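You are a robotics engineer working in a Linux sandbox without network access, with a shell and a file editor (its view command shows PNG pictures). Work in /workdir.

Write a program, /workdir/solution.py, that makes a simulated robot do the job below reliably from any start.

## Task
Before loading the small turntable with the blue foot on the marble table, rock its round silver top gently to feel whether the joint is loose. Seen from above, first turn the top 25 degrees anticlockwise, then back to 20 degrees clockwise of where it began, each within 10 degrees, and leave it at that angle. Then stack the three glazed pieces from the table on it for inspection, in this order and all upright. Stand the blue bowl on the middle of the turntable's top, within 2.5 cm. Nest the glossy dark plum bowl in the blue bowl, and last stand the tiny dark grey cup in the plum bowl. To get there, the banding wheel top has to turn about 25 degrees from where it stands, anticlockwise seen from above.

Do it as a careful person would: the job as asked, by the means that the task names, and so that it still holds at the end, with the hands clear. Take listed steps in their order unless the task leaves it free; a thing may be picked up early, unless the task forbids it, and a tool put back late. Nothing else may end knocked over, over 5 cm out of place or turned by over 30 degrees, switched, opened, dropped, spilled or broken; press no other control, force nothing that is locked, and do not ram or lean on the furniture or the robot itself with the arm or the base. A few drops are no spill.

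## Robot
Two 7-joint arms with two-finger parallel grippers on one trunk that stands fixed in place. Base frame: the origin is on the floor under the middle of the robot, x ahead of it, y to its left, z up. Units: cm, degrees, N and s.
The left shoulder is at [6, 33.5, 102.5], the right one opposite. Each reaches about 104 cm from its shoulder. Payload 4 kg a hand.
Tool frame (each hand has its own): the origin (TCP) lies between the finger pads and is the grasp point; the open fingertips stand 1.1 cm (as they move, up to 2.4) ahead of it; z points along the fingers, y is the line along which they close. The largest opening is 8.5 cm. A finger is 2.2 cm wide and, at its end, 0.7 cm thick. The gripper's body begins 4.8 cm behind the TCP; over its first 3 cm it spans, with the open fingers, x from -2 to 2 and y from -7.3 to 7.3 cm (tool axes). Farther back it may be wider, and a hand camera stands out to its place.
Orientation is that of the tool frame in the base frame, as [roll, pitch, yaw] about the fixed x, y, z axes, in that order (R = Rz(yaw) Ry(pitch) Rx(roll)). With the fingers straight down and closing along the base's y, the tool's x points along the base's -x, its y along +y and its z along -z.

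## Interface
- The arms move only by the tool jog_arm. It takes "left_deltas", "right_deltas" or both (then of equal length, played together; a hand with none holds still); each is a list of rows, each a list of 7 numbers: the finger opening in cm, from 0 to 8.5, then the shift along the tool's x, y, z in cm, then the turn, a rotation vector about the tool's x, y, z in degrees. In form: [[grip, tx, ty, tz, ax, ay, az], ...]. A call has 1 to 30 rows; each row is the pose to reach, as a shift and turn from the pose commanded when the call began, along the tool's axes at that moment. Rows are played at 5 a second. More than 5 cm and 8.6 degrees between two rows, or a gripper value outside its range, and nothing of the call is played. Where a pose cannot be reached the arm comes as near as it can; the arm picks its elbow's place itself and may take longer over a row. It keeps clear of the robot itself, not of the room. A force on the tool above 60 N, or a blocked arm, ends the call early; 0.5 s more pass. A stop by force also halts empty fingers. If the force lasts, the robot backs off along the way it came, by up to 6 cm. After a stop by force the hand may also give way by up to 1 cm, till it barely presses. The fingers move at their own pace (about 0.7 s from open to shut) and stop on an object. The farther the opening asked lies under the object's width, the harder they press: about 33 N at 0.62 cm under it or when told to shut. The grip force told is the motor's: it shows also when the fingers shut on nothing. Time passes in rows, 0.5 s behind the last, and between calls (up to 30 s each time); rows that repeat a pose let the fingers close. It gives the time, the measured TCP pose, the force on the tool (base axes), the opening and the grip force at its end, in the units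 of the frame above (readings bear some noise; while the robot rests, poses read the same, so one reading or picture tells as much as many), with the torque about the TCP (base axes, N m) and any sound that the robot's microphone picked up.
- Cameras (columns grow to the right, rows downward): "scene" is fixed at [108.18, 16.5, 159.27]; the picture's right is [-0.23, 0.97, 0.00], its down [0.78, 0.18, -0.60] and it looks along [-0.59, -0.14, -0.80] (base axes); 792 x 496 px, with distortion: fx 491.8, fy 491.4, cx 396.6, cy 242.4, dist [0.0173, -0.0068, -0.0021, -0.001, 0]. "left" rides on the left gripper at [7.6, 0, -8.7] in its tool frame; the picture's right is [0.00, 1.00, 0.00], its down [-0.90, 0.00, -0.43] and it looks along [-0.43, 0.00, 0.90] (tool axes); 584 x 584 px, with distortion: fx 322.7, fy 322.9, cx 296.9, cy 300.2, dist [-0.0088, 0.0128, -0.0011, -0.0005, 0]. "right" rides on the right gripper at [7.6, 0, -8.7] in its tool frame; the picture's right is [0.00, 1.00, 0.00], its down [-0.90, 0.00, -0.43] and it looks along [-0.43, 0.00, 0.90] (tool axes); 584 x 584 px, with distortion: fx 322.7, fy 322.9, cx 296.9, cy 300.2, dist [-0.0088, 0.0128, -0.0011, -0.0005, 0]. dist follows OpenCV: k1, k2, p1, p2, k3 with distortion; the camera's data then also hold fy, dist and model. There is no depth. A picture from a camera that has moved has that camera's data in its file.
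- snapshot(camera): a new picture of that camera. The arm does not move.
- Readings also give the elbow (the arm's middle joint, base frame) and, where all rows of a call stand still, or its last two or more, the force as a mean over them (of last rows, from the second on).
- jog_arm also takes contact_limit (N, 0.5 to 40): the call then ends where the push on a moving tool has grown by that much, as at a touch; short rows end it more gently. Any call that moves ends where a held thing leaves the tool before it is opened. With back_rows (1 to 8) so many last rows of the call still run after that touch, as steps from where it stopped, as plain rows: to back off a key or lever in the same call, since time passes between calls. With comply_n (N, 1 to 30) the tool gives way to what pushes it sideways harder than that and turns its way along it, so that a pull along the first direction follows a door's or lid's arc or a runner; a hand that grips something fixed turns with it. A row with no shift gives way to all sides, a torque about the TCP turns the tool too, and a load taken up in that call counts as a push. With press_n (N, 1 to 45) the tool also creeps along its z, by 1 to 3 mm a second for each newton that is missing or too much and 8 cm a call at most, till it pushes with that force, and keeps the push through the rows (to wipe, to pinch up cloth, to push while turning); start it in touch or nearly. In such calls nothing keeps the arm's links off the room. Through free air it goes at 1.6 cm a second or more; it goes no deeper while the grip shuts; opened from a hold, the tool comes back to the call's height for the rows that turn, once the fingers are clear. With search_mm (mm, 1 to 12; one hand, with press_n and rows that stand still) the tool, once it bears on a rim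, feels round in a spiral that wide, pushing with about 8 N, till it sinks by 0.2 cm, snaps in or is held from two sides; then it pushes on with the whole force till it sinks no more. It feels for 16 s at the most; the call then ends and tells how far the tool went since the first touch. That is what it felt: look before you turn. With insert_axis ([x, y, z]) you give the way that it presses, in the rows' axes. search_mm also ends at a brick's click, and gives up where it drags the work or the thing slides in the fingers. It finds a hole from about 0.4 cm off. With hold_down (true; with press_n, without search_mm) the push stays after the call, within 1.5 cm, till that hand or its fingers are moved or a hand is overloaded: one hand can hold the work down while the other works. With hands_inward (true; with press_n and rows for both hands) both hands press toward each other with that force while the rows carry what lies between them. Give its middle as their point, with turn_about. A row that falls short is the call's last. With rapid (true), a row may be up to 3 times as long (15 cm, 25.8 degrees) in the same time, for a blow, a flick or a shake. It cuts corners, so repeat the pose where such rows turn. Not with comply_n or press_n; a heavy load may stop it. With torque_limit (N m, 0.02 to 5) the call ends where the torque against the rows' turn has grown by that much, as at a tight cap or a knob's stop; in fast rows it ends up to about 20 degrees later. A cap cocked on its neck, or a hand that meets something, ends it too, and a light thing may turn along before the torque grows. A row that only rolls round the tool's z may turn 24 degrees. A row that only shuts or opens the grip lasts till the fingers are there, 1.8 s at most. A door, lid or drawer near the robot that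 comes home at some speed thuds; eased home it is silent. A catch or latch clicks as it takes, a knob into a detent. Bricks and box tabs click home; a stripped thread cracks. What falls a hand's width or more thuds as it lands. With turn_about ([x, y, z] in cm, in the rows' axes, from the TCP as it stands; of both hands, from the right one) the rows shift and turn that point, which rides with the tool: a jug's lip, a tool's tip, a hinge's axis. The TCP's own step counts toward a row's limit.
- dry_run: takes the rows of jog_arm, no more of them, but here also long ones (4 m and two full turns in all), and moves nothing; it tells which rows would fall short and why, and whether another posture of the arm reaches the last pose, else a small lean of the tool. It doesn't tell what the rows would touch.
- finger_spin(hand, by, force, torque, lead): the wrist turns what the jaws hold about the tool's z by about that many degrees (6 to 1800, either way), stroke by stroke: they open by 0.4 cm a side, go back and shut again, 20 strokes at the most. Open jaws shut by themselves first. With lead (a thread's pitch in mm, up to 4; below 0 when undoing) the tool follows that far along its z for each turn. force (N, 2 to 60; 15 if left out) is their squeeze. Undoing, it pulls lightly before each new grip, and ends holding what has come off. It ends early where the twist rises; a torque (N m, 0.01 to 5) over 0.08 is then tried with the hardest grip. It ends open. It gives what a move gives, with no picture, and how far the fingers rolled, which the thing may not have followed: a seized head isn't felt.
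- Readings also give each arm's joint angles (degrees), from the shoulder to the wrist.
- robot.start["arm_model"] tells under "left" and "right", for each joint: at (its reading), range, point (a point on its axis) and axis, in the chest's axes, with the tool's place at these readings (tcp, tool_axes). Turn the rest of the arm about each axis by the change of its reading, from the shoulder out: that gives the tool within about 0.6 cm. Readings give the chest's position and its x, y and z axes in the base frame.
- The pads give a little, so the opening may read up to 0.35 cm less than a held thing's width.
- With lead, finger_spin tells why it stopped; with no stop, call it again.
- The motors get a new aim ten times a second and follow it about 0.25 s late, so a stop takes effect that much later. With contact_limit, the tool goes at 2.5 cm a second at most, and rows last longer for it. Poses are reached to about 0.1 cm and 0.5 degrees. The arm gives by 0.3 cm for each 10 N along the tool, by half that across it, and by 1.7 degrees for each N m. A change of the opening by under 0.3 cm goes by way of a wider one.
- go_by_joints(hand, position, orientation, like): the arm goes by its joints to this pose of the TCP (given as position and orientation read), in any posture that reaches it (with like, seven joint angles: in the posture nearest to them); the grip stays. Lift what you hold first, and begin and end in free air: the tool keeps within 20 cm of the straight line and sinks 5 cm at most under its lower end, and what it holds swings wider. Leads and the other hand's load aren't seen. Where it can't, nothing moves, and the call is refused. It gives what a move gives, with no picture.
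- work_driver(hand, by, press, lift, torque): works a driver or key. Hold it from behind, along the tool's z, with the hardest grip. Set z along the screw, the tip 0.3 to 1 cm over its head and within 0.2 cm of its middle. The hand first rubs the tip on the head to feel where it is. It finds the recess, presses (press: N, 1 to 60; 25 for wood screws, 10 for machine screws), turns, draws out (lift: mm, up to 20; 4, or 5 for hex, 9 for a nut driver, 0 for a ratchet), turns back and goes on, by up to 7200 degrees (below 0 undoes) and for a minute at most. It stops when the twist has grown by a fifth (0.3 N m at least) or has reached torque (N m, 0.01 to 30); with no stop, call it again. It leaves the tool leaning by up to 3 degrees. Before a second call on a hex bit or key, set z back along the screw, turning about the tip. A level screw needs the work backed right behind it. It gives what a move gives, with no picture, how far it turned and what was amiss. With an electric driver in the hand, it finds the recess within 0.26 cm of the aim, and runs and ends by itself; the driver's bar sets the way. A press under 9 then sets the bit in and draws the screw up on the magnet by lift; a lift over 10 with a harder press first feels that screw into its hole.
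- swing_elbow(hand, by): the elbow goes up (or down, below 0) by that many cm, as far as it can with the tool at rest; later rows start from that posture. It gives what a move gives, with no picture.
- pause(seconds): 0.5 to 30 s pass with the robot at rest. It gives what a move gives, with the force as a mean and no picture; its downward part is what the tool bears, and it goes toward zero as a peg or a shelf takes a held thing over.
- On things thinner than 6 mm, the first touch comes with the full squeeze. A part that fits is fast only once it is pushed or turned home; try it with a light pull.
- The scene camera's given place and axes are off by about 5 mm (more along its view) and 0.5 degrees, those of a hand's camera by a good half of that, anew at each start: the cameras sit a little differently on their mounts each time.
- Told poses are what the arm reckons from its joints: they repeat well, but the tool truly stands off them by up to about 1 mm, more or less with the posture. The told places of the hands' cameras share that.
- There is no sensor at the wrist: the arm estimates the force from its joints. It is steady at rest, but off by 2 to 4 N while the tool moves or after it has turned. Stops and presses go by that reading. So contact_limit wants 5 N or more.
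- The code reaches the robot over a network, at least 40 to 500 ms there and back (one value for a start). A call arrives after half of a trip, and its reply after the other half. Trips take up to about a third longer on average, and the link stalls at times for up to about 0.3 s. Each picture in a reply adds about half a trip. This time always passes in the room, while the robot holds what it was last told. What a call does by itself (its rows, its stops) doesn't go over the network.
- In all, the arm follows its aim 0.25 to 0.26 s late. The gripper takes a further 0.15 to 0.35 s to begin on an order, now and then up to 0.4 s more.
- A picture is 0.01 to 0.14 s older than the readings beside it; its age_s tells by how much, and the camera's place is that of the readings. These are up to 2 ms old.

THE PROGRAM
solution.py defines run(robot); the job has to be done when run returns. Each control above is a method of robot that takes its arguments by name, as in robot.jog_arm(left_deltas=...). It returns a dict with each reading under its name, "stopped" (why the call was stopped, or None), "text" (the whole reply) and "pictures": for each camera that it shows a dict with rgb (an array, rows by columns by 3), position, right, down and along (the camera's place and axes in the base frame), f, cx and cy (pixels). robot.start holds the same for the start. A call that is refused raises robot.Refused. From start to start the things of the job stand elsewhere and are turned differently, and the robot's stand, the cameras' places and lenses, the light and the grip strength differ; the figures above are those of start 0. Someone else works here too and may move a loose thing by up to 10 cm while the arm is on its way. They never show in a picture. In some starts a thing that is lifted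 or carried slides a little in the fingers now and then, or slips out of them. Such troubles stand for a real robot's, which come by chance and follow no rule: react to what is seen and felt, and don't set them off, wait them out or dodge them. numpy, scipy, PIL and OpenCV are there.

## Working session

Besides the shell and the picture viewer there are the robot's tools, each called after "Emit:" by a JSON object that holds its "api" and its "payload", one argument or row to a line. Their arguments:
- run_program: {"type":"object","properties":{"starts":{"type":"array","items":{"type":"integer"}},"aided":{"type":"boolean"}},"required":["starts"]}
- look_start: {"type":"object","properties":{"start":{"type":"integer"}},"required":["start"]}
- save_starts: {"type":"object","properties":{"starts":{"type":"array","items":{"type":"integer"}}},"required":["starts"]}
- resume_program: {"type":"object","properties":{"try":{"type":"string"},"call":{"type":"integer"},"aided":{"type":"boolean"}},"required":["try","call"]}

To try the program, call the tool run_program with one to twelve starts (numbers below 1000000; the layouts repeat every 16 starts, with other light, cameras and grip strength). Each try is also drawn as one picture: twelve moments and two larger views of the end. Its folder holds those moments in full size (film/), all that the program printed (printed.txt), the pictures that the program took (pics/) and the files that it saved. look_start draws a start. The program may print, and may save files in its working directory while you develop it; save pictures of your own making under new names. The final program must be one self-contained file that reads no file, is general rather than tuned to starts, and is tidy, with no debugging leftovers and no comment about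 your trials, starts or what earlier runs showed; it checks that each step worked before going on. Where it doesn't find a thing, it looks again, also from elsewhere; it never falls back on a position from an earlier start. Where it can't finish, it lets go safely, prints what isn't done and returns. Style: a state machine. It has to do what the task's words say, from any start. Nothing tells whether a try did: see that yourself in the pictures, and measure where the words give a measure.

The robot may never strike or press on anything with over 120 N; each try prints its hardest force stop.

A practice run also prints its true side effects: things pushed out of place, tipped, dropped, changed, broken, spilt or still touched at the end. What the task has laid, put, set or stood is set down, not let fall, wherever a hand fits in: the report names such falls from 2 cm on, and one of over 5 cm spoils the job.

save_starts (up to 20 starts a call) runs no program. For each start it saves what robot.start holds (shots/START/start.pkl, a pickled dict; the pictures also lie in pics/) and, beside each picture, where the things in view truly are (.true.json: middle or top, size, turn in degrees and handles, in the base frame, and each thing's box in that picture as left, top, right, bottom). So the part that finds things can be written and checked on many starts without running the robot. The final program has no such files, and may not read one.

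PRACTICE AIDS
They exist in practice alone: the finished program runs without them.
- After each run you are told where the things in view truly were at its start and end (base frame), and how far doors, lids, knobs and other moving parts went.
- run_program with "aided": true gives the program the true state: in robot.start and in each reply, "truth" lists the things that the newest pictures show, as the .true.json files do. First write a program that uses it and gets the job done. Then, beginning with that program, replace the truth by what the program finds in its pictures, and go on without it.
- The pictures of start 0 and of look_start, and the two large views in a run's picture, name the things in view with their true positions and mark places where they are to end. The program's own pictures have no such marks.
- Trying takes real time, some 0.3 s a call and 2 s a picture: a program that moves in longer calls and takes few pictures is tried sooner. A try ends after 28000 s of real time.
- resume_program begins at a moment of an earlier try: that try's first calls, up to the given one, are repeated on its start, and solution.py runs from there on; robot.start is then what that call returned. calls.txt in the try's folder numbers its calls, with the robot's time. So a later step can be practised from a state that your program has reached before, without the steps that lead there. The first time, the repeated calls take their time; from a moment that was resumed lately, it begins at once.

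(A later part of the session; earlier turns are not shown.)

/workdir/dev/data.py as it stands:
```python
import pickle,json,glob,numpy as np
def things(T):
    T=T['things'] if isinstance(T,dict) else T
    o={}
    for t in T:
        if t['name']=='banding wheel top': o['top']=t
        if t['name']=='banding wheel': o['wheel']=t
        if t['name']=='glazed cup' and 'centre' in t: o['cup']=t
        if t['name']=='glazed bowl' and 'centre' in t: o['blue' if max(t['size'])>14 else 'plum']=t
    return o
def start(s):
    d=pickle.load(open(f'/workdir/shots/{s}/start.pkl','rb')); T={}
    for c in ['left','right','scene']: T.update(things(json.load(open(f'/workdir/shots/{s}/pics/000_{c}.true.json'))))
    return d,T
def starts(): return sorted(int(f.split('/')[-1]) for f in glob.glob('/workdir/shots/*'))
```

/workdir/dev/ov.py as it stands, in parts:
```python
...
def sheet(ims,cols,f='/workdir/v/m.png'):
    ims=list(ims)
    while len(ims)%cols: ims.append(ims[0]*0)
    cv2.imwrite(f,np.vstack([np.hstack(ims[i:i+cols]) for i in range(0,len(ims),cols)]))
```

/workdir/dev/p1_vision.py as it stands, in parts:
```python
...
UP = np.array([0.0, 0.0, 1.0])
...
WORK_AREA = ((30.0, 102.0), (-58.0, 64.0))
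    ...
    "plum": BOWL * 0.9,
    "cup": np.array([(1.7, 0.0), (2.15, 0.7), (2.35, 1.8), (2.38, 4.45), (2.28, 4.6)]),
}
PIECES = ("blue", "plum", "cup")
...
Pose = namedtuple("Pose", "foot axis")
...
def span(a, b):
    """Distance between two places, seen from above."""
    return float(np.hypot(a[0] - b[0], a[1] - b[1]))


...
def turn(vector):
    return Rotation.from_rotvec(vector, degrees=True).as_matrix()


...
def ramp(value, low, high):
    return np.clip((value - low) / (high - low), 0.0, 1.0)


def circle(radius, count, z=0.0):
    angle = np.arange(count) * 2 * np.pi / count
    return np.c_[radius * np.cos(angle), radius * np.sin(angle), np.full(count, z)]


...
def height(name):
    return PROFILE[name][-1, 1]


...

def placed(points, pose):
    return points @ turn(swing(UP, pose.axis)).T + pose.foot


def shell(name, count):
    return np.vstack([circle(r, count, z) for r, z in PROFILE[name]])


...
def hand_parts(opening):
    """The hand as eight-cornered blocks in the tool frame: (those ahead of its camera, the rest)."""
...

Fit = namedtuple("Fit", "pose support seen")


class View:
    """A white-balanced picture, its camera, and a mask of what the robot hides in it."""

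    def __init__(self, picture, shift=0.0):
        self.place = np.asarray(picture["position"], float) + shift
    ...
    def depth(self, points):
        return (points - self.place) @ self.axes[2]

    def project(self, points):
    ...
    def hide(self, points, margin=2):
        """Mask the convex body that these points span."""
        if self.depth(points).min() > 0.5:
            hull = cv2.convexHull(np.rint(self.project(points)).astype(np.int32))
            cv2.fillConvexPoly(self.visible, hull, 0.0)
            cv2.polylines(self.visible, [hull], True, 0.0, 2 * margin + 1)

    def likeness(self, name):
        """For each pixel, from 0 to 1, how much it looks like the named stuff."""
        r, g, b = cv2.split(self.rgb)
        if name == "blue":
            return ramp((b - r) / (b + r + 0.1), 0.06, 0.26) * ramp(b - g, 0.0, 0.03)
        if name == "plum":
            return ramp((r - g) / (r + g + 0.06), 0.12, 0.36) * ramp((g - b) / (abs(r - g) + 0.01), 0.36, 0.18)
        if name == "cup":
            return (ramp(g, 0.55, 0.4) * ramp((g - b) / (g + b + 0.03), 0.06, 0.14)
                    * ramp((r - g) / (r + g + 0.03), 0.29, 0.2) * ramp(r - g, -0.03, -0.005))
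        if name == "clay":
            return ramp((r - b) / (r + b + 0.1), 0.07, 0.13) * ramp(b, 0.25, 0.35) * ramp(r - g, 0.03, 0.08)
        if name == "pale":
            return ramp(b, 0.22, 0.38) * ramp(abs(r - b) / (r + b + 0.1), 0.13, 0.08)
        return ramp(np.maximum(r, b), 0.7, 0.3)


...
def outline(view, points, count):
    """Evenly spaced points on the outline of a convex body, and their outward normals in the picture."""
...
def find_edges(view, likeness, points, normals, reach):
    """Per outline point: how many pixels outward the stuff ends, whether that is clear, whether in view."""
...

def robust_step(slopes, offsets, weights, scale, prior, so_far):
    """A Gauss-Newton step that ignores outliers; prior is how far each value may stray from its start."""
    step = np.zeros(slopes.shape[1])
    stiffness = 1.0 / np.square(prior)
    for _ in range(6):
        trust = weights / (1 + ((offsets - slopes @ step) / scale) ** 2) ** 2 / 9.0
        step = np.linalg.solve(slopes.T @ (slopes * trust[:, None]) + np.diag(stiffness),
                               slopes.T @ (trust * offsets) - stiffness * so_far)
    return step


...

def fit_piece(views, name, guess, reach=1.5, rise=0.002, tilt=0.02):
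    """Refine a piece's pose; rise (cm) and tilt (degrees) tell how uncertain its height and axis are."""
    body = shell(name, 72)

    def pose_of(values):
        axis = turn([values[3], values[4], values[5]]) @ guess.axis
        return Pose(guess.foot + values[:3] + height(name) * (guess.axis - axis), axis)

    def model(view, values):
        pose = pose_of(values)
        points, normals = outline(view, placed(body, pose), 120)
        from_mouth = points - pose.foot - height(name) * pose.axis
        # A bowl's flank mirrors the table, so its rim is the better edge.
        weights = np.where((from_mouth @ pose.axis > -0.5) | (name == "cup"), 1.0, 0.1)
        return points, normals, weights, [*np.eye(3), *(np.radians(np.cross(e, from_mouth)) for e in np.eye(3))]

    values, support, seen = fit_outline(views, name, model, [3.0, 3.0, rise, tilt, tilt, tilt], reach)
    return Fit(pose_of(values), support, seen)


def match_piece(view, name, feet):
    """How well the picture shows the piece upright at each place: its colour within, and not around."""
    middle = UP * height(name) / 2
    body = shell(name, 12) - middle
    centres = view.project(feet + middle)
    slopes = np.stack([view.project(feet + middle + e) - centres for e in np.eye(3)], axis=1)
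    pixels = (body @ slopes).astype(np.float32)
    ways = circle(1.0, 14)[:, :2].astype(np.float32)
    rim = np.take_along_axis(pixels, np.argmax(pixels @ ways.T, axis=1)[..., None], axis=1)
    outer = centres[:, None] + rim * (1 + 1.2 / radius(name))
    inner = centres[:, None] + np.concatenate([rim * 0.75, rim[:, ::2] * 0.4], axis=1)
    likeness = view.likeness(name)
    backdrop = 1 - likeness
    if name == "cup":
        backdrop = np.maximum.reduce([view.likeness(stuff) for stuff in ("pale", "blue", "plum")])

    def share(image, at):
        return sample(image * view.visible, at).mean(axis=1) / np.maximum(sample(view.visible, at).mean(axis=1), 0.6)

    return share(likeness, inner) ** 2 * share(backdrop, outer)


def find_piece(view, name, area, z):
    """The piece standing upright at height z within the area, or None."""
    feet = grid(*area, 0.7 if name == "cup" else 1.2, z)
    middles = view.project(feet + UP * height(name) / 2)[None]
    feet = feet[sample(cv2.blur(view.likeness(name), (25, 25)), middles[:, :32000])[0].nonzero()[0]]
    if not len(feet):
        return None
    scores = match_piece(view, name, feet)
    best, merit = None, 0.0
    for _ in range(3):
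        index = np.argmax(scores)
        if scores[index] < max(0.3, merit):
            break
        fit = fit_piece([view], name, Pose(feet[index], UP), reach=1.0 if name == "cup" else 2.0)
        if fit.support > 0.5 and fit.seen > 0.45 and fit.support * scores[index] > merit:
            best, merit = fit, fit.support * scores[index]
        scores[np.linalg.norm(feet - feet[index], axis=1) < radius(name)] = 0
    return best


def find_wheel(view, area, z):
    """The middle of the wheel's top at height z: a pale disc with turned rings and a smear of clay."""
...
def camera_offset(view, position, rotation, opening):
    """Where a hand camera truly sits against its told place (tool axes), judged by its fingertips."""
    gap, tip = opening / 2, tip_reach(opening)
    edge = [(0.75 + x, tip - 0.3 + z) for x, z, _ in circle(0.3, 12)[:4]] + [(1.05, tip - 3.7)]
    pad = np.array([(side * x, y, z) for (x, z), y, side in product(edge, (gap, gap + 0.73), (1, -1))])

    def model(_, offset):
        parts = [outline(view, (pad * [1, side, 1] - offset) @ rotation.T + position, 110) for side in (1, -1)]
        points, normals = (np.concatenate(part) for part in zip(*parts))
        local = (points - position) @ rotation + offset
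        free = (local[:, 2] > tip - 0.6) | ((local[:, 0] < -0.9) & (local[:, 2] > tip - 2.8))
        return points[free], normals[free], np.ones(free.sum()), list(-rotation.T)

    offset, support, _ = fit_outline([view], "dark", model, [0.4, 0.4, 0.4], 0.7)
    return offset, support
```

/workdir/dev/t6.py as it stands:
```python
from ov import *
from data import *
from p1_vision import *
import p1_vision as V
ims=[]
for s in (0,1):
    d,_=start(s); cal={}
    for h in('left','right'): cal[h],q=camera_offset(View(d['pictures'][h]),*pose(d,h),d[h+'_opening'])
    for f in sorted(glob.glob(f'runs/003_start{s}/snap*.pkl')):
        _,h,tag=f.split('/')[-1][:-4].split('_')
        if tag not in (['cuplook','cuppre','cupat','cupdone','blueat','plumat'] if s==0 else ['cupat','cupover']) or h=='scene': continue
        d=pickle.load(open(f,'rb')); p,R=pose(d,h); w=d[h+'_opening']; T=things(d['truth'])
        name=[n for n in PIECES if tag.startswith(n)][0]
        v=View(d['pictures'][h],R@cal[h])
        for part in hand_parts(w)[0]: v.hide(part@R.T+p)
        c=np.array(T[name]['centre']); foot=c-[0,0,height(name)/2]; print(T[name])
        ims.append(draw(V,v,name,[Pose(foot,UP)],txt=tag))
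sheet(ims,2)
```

View /workdir/v/m.png

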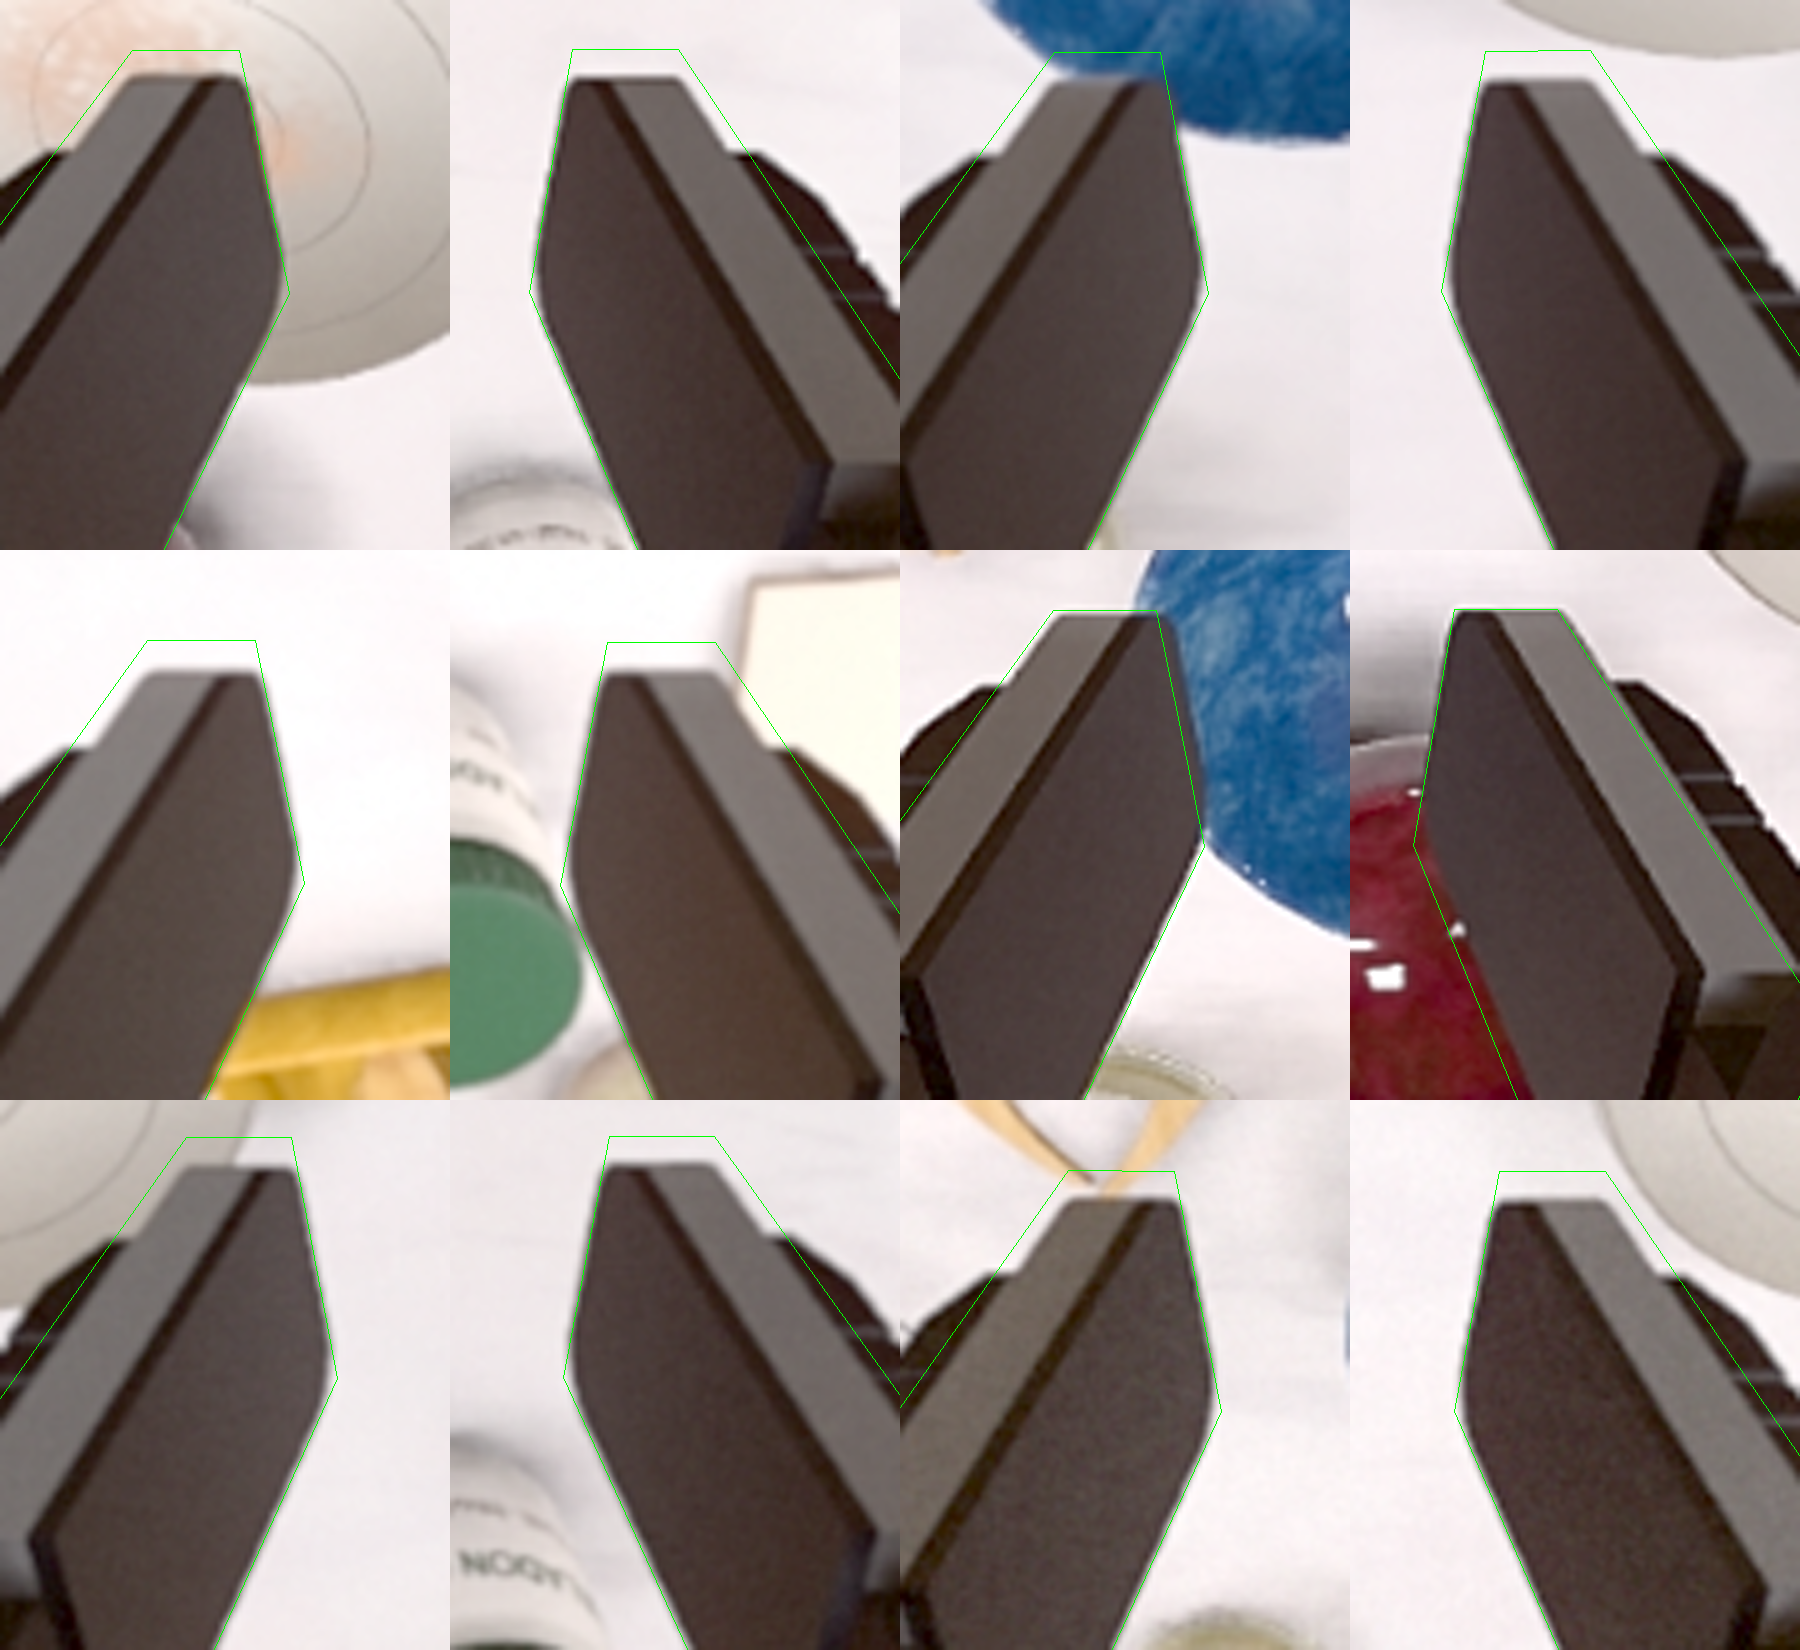

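```bash
cd /workdir && python dev/t6.py
```

```text
{'name': 'glazed bowl', 'centre': [56.8, -25.0, 79.1], 'size': [14.6, 13.9, 6.3], 'yaw': -97.0, 'tilt': 0, 'foot_top_z': [76.0, 82.3]}
{'name': 'glazed bowl', 'centre': [81.7, -9.6, 78.8], 'size': [13.1, 12.5, 5.7], 'yaw': -121.0, 'tilt': 0, 'foot_top_z': [76.0, 81.7]}
{'name': 'glazed cup', 'centre': [51.1, 31.0, 78.3], 'size': [4.8, 4.6, 4.6], 'yaw': 139.0, 'tilt': 0, 'foot_top_z': [76.0, 80.6]}
{'name': 'glazed cup', 'centre': [51.1, 31.0, 78.3], 'size': [4.8, 4.6, 4.6], 'yaw': 139.0, 'tilt': 0, 'foot_top_z': [76.0, 80.6]}
{'name': 'glazed cup', 'centre': [51.1, 31.0, 78.3], 'size': [4.8, 4.6, 4.6], 'yaw': 139.0, 'tilt': 0, 'foot_top_z': [76.0, 80.6]}
{'name': 'glazed cup', 'centre': [60.5, 1.1, 86.1], 'size': [4.8, 4.6, 4.6], 'yaw': 144.0, 'tilt': 7, 'foot_top_z': [83.5, 88.8]}
{'name': 'glazed cup', 'centre': [66.3, 38.5, 78.3], 'size': [4.8, 4.6, 4.6], 'yaw': -79.0, 'tilt': 0, 'foot_top_z': [76.0, 80.6]}
{'name': 'glazed cup', 'centre': [55.1, 1.0, 93.3], 'size': [4.8, 4.6, 4.6], 'yaw': -79.0, 'tilt': 1, 'foot_top_z': [91.0, 95.7]}
```

View /workdir/v/m.png

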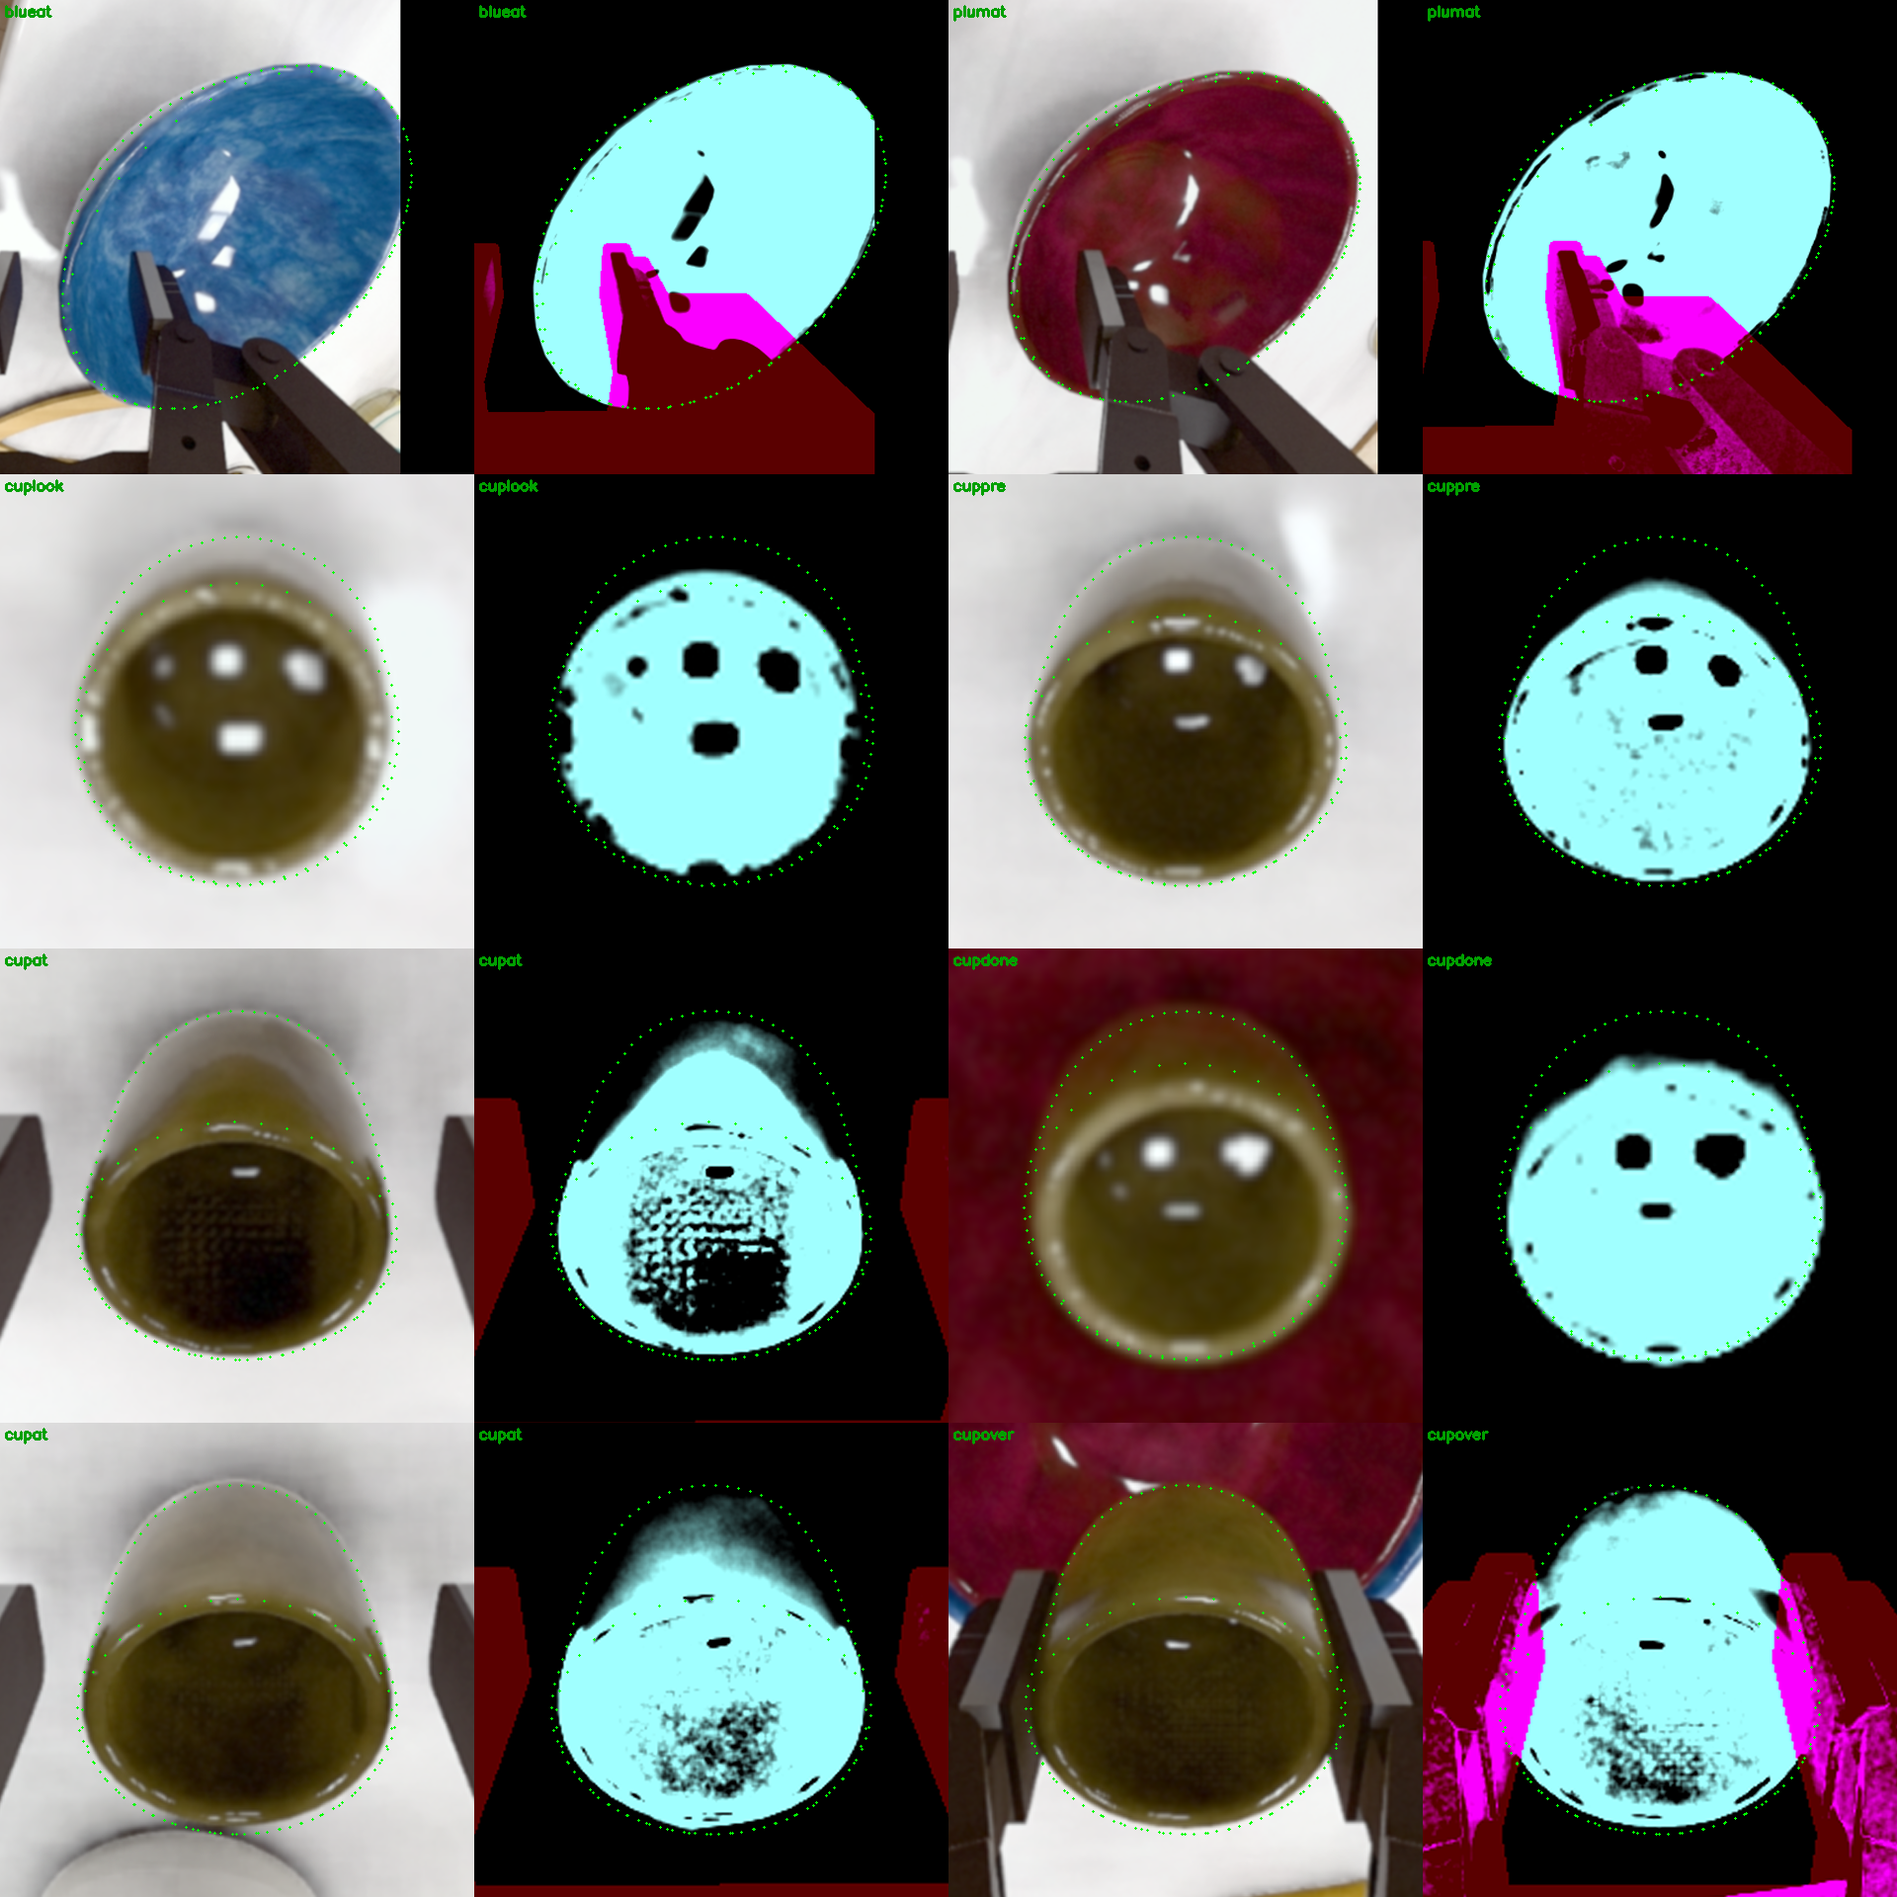

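```bash
cd /workdir && python - <<'EOF'
s=open('dev/p1_vision.py').read()
s=s.replace('[(1.7, 0.0), (2.15, 0.7), (2.35, 1.8), (2.38, 4.45), (2.28, 4.6)]','[(1.7, 0.0), (2.15, 0.7), (2.33, 1.8), (2.3, 4.45), (2.2, 4.6)]')
a=s.index('def fit_piece'); b=s.index('def match_piece')
s=s[:a]+'''def fit_piece(view, name, guess, prior=ON_A_LEVEL, pivot=None, frame=np.eye(3), reach=1.5):
    """Refine a piece's pose by its rim; its glossy flank mirrors the table and gives no true edge.

    prior tells how far the piece may have shifted along the frame's axes and turned about them.
    """
    body = shell(name, 72)
    pivot = mouth(name, guess) if pivot is None else pivot

    def pose_of(values):
        rotation = turn(frame @ values[3:])
        return Pose(pivot + frame @ values[:3] + rotation @ (guess.foot - pivot), rotation @ guess.axis)

    def model(values):
        pose = pose_of(values)
        points, normals = outline(view, placed(body, pose), 140)
        on_rim = (points - mouth(name, pose)) @ pose.axis > -0.4
        points, normals = points[on_rim], normals[on_rim]
        return points, normals, [*frame.T, *(np.radians(np.cross(axis, points - pivot)) for axis in frame.T)]

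    values, support, seen = fit_outline(view, name, model, prior, reach)
    return Fit(pose_of(values), support, seen)


'''+s[b:]
a=s.index('def robust_step'); b=s.index('def fit_piece')
s=s[:a]+'''def robust_step(slopes, offsets, scale, prior, so_far):
    """A Gauss-Newton step that ignores outliers; prior is how far each value may stray from its start."""
    step = np.zeros(len(prior))
    stiffness = 1.0 / (np.square(prior) + 1e-8)
    for _ in range(6):
        trust = 0.1 / (1 + ((offsets - slopes @ step) / scale) ** 2) ** 2
        step = np.linalg.solve(slopes.T @ (slopes * trust[:, None]) + np.diag(stiffness),
                               slopes.T @ (trust * offsets) - stiffness * so_far)
    return step


def fit_outline(view, stuff, model, prior, reach):
    """Fit a model to the edges of the stuff in the picture, from up to reach cm off.

    model(values) gives outline points, their normals and how they move per unit of each value. The
    result is the values, the share of the visible outline that lies on an edge, and the visible share.
    """
    values = np.zeros(len(prior))
    likeness = view.likeness(stuff)
    for share in (1.0, 1.0, 0.6, 0.4, 0.25, 0.15, 0.1, 0.0, 0.0):
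        points, normals, motions = model(values)
        if len(points) < 8:
            return values, 0.0, 0.0
        per_cm = view.focal[0] / max(view.depth(points).mean(), 5.0)
        wide = int(max(5, share * reach * per_cm))
        offsets, clear, visible = find_edges(view, likeness, points, normals, wide)
        slopes = np.stack([((view.project(points + 0.01 * motion) - view.project(points)) * normals).sum(1)
                           for motion in motions], axis=1) / 0.01
        values = values + robust_step(slopes[clear], offsets[clear], 0.5 * wide, prior, values)
    on_edge = clear & visible & (abs(offsets) < max(2.0, 0.14 * per_cm))
    return values, on_edge.sum() / max(visible.sum(), 1), visible.mean()


'''+s[b:]
s=s.replace('fit_piece([view],','fit_piece(view,').replace('def model(_, offset)','def model(offset)').replace('np.ones(free.sum()), ','').replace('fit_outline([view],','fit_outline(view,')
s=s.replace('''Fit = namedtuple("Fit", "pose support seen")
''','''Fit = namedtuple("Fit", "pose support seen")

# How far a piece may stray from a guess: three shifts and three turns.
ON_A_LEVEL = (3.0, 3.0, 0.0, 0.0, 0.0, 0.0)
IN_A_BOWL = (0.3, 0.3, 0.2, 8.0, 8.0, 0.0)
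IN_THE_HAND = (0.8, 0.1, 0.6, 4.0, 4.0, 4.0)
''')
s=s.replace('''def placed(points''','''def mouth(name, pose):
    return pose.foot + height(name) * pose.axis


def placed(points''')
s=s.replace('''ramp((g - b) / (g + b + 0.03), 0.06, 0.14)
                    * ramp((r - g) / (r + g + 0.03), 0.29, 0.2)''','''ramp((g - b + 0.005) / (g + b + 0.03), 0.07, 0.14)
                    * ramp((r - g) / (r + g + 0.06), 0.27, 0.18)''')
open('dev/p1_vision.py','w').write(s)
EOF
cat > dev/t7.py <<'EOF'
from ov import *
from data import *
from p1_vision import *
import p1_vision as V, time
np.set_printoptions(precision=1,suppress=True,linewidth=200)
for s in starts():
    d,T=start(s); v=View(d['pictures']['scene'])
    for h in('left','right'):
        p,R=pose(d,h)
        for part in sum(hand_parts(8.5),[]): v.hide(part@R.T+p)
    t=time.time(); w=find_wheel(v,WORK_AREA,82.4); W=np.array(T['top']['centre'])
    out=f'{s} cam{v.place} f{v.focal[0]:.0f} W {None if w is None else (w-W)[:2]}'; bad=w is None or span(w,W)>2
    for n in PIECES:
        f=find_piece(v,n,WORK_AREA,76.); c=np.array(T[n]['centre'])
        out+=f' | {n} '+(f'{(c-W)[:2]} ' if s<16 else '')+('None' if f is None else f'{(f.pose.foot-c)[:2]} {f.support:.2f}'); bad|=f is None or span(f.pose.foot,c)>2 or f.support<.8
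    if s<16 or bad: print(out,f'{time.time()-t:.1f}s','BAD'*int(bad))
EOF
python dev/t7.py
```

```text
0 cam[108.2  16.5 159.3] f492 W [ 0.  -0.8] | blue [ -3.2 -26. ] [ 0.  -0.4] 1.00 | plum [ 21.7 -10.6] [-0.2 -0.7] 1.00 | cup [-8.9 30. ] None 0.3s BAD
1 cam[109.5   7.1 162.2] f457 W [-1.   0.1] | blue [  4.3 -28.8] [-0.9 -0. ] 0.99 | plum [ 28.7 -15.6] [-0.7  0.1] 1.00 | cup [11.3 37.5] [-0.6  0.5] 1.00 0.2s 
2 cam[ 72.3 -47.8 162.5] f441 W [-0.1 -0.5] | blue [ 12.  -31.2] [-0.1 -0.8] 1.00 | plum [ 27.2 -12.1] [ 0.1 -0.7] 1.00 | cup [ 3.9 39.4] [ 0.  -0.5] 1.00 0.3s 
3 cam[112.9 -38.3 136.9] f655 W [-0.4  0.2] | blue [ 10. -29.] [-0.3 -0.3] 0.93 | plum [ 19. -10.] [-0.3  0. ] 0.95 | cup [14.6  5.4] [-0.3  0.1] 1.00 0.3s 
4 cam[112.   30.2 149. ] f539 W [-0.  -0.1] | blue [ -0.6 -30. ] [ 0.1 -0.3] 1.00 | plum [ 21.8 -14. ] [ 0.2 -0.2] 1.00 | cup [-3.3 37.9] [-0.1  0.2] 1.00 0.2s 
5 cam[148.4  -5.  173.7] f672 W [ 0.  -0.5] | blue [ 10.7 -27.6] [ 0.4 -0.2] 1.00 | plum [ 30.2 -17.9] [-0.  -0.3] 1.00 | cup [ 7.3 33.5] [-0.  -0.7] 1.00 0.3s 
6 cam[128.4 -12.4 138.2] f537 W [1.5 0. ] | blue [  7.4 -30.1] [2.1 0.7] 1.00 | plum [28.7 -8.1] [1.3 0.3] 1.00 | cup [ 1.3 36.9] [ 1.5 -0.6] 0.96 0.3s BAD
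7 cam[ 72.6 -48.1 159. ] f524 W [-0.7 -0.2] | blue [ -6.8 -29. ] [-0.6 -0.1] 1.00 | plum [ 12.9 -17.1] [-0.7 -0.2] 1.00 | cup [-0.8 30.8] None 0.2s BAD
8 cam[ 91.9  43.  160. ] f510 W [ 0.7 -0.7] | blue [  5.7 -32.5] [ 0.6 -0.4] 1.00 | plum [ 25.1 -10.4] [ 0.5 -0.6] 1.00 | cup [ 6.  26.1] [ 0.9 -0.9] 0.99 0.2s 
9 cam[126.6  43.2 173.1] f672 W [-0.3 -0.7] | blue [ 15.6 -32.7] [ 0.  -0.6] 1.00 | plum [20.  -9.5] [-0.1 -0.6] 1.00 | cup [16.  11.3] [-0.2 -0.5] 1.00 0.2s 
10 cam[ 74.  -45.  167.1] f447 W [0.5 0.6] | blue [ 10. -29.] [0.4 0.3] 1.00 | plum [ 30.1 -12.2] [0.6 0.4] 1.00 | cup [-4.4 47.4] None 0.3s BAD
11 cam[113.1  19.1 146. ] f537 W [-0.4  0.5] | blue [ -3.3 -28.9] [-0.8 -0.1] 0.97 | plum [ 24.5 -17. ] [-0.2 -0.1] 1.00 | cup [12.   3.2] [-0.1  0.4] 1.00 0.2s 
12 cam[125.    3.8 139. ] f579 W [ 0.5 -0.2] | blue [ 19.  -28.2] [ 0.9 -0.1] 1.00 | plum [21.6 -8.7] [ 0.7 -0.1] 1.00 | cup [ 6.6 38.3] [ 0.2 -0.1] 1.00 0.2s 
13 cam[ 97.2 -57.4 150.9] f560 W [ 0.5 -0.8] | blue [  4.8 -29.7] [ 0.7 -0.3] 0.97 | plum [ 26.5 -13.6] [ 0.2 -0.4] 0.99 | cup [-9.4 17.3] None 0.2s BAD
14 cam[101.4  54.4 139.5] f623 W [0.4 0.1] | blue [  0.2 -25.2] [0.5 0.2] 0.99 | plum [30.9 -7.8] [0.5 0. ] 1.00 | cup [ 4.7 11.9] [0.4 0.2] 1.00 0.2s 
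15 cam[121.8  19.5 145.7] f521 W [0.6 0.4] | blue [  1.6 -26.7] [0.6 0.6] 1.00 | plum [ 29.9 -12.5] [0.5 0.3] 1.00 | cup [ 0.7 38.1] [0.8 0.2] 1.00 0.2s 
16 cam[ 86.   37.9 165.7] f606 W [-0.6  0.4] | blue [-0.6  0.7] 1.00 | plum [-0.8  0.4] 1.00 | cup None 0.3s BAD
20 cam[116.3   8.  148.5] f511 W [ 2.3 -0.1] | blue [3.  0.9] 0.97 | plum [1.9 0.3] 0.99 | cup [ 2.4 -1.1] 1.00 0.2s BAD
24 cam[127.7   7.3 140.3] f519 W [ 0.4 -0.1] | blue [ 0.3 -0. ] 1.00 | plum [ 0.3 -0.2] 1.00 | cup [-27.7 -21.9] 0.75 0.3s BAD
28 cam[ 99.3 -16.1 166. ] f468 W [-0.  -0.7] | blue [-0.  -0.8] 1.00 | plum [ 0.  -0.7] 1.00 | cup None 0.2s BAD
29 cam[102.1 -37.6 158.7] f486 W [ 0.6 -0.4] | blue [ 0.5 -0.2] 1.00 | plum [ 0.3 -0.5] 0.98 | cup None 0.2s BAD
32 cam[ 93.4 -34.1 163.1] f493 W [-0.5  0.8] | blue [-0.6  0.7] 1.00 | plum [-0.6  0.6] 0.98 | cup [-0.5  0.4] 0.53 0.2s BAD
38 cam[ 99.8  38.4 156.9] f525 W [ 0.3 -1.1] | blue [ 0.1 -2.1] 1.00 | plum [ 0.6 -1.6] 1.00 | cup None 0.2s BAD
43 cam[ 96.3  25.4 158.6] f534 W [ 0.3 -1.9] | blue [ 0.5 -2.1] 1.00 | plum [ 0.5 -1.6] 1.00 | cup [ 0.5 -1.7] 0.89 0.3s BAD
45 cam[100.5 -48.2 154.7] f519 W [ 1.  -0.8] | blue [ 0.8 -0.9] 1.00 | plum [ 0.9 -0.9] 1.00 | cup None 0.2s BAD
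47 cam[111.8  39.8 146.6] f575 W [1.9 1.9] | blue [2.2 2.9] 1.00 | plum [1.4 2. ] 1.00 | cup [2.1 1.3] 1.00 0.2s BAD
49 cam[104.9  39.6 155.6] f527 W [ 0.8 -0.1] | blue [0.8 0.1] 1.00 | plum [ 0.7 -0.1] 1.00 | cup None 0.2s BAD
50 cam[108.9  24.6 152.7] f516 W [  4.1 -36.8] | blue [-0.6  0.1] 1.00 | plum [-0.4  0.1] 1.00 | cup [0.  0.5] 1.00 0.2s BAD
52 cam[ 96.   38.8 160.2] f523 W [ 0.4 -0.5] | blue [ 0.3 -0.7] 1.00 | plum [ 0.4 -0.5] 1.00 | cup None 0.3s BAD
```

```bash
cd /workdir && cat > dev/t8.py <<'EOF'
from ov import *
from data import *
from p1_vision import *
ims=[]
for s in map(int,sys.argv[1:]):
    d,T=start(s); v=View(d['pictures']['scene'])
    for h in('left','right'):
        p,R=pose(d,h)
        for part in sum(hand_parts(8.5),[]): v.hide(part@R.T+p)
    im=d['pictures']['scene']['rgb'][...,::-1].copy(); im[v.visible<.5,1]=im[v.visible<.5,1]//2+60
    u=v.project(np.array(T['cup']['centre'])); cv2.circle(im,tuple(u.astype(int)),25,(0,0,255),1)
    f=find_piece(v,'cup',WORK_AREA,76.)
    if f: cv2.circle(im,tuple(v.project(f.pose.foot+UP*2.3).astype(int)),22,(0,255,0),2)
    w=find_wheel(v,WORK_AREA,82.4)
    if w is not None: cv2.circle(im,tuple(v.project(w).astype(int)),40,(255,255,0),1)
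    cv2.putText(im,str(s),(5,25),0,1,(0,255,0),2)
    ims.append(cv2.resize(im,(660,413),interpolation=cv2.INTER_AREA))
sheet(ims,3)
EOF
python dev/t8.py 0 7 10 13 16 24 28 32 50
```

```text
(no output)
```

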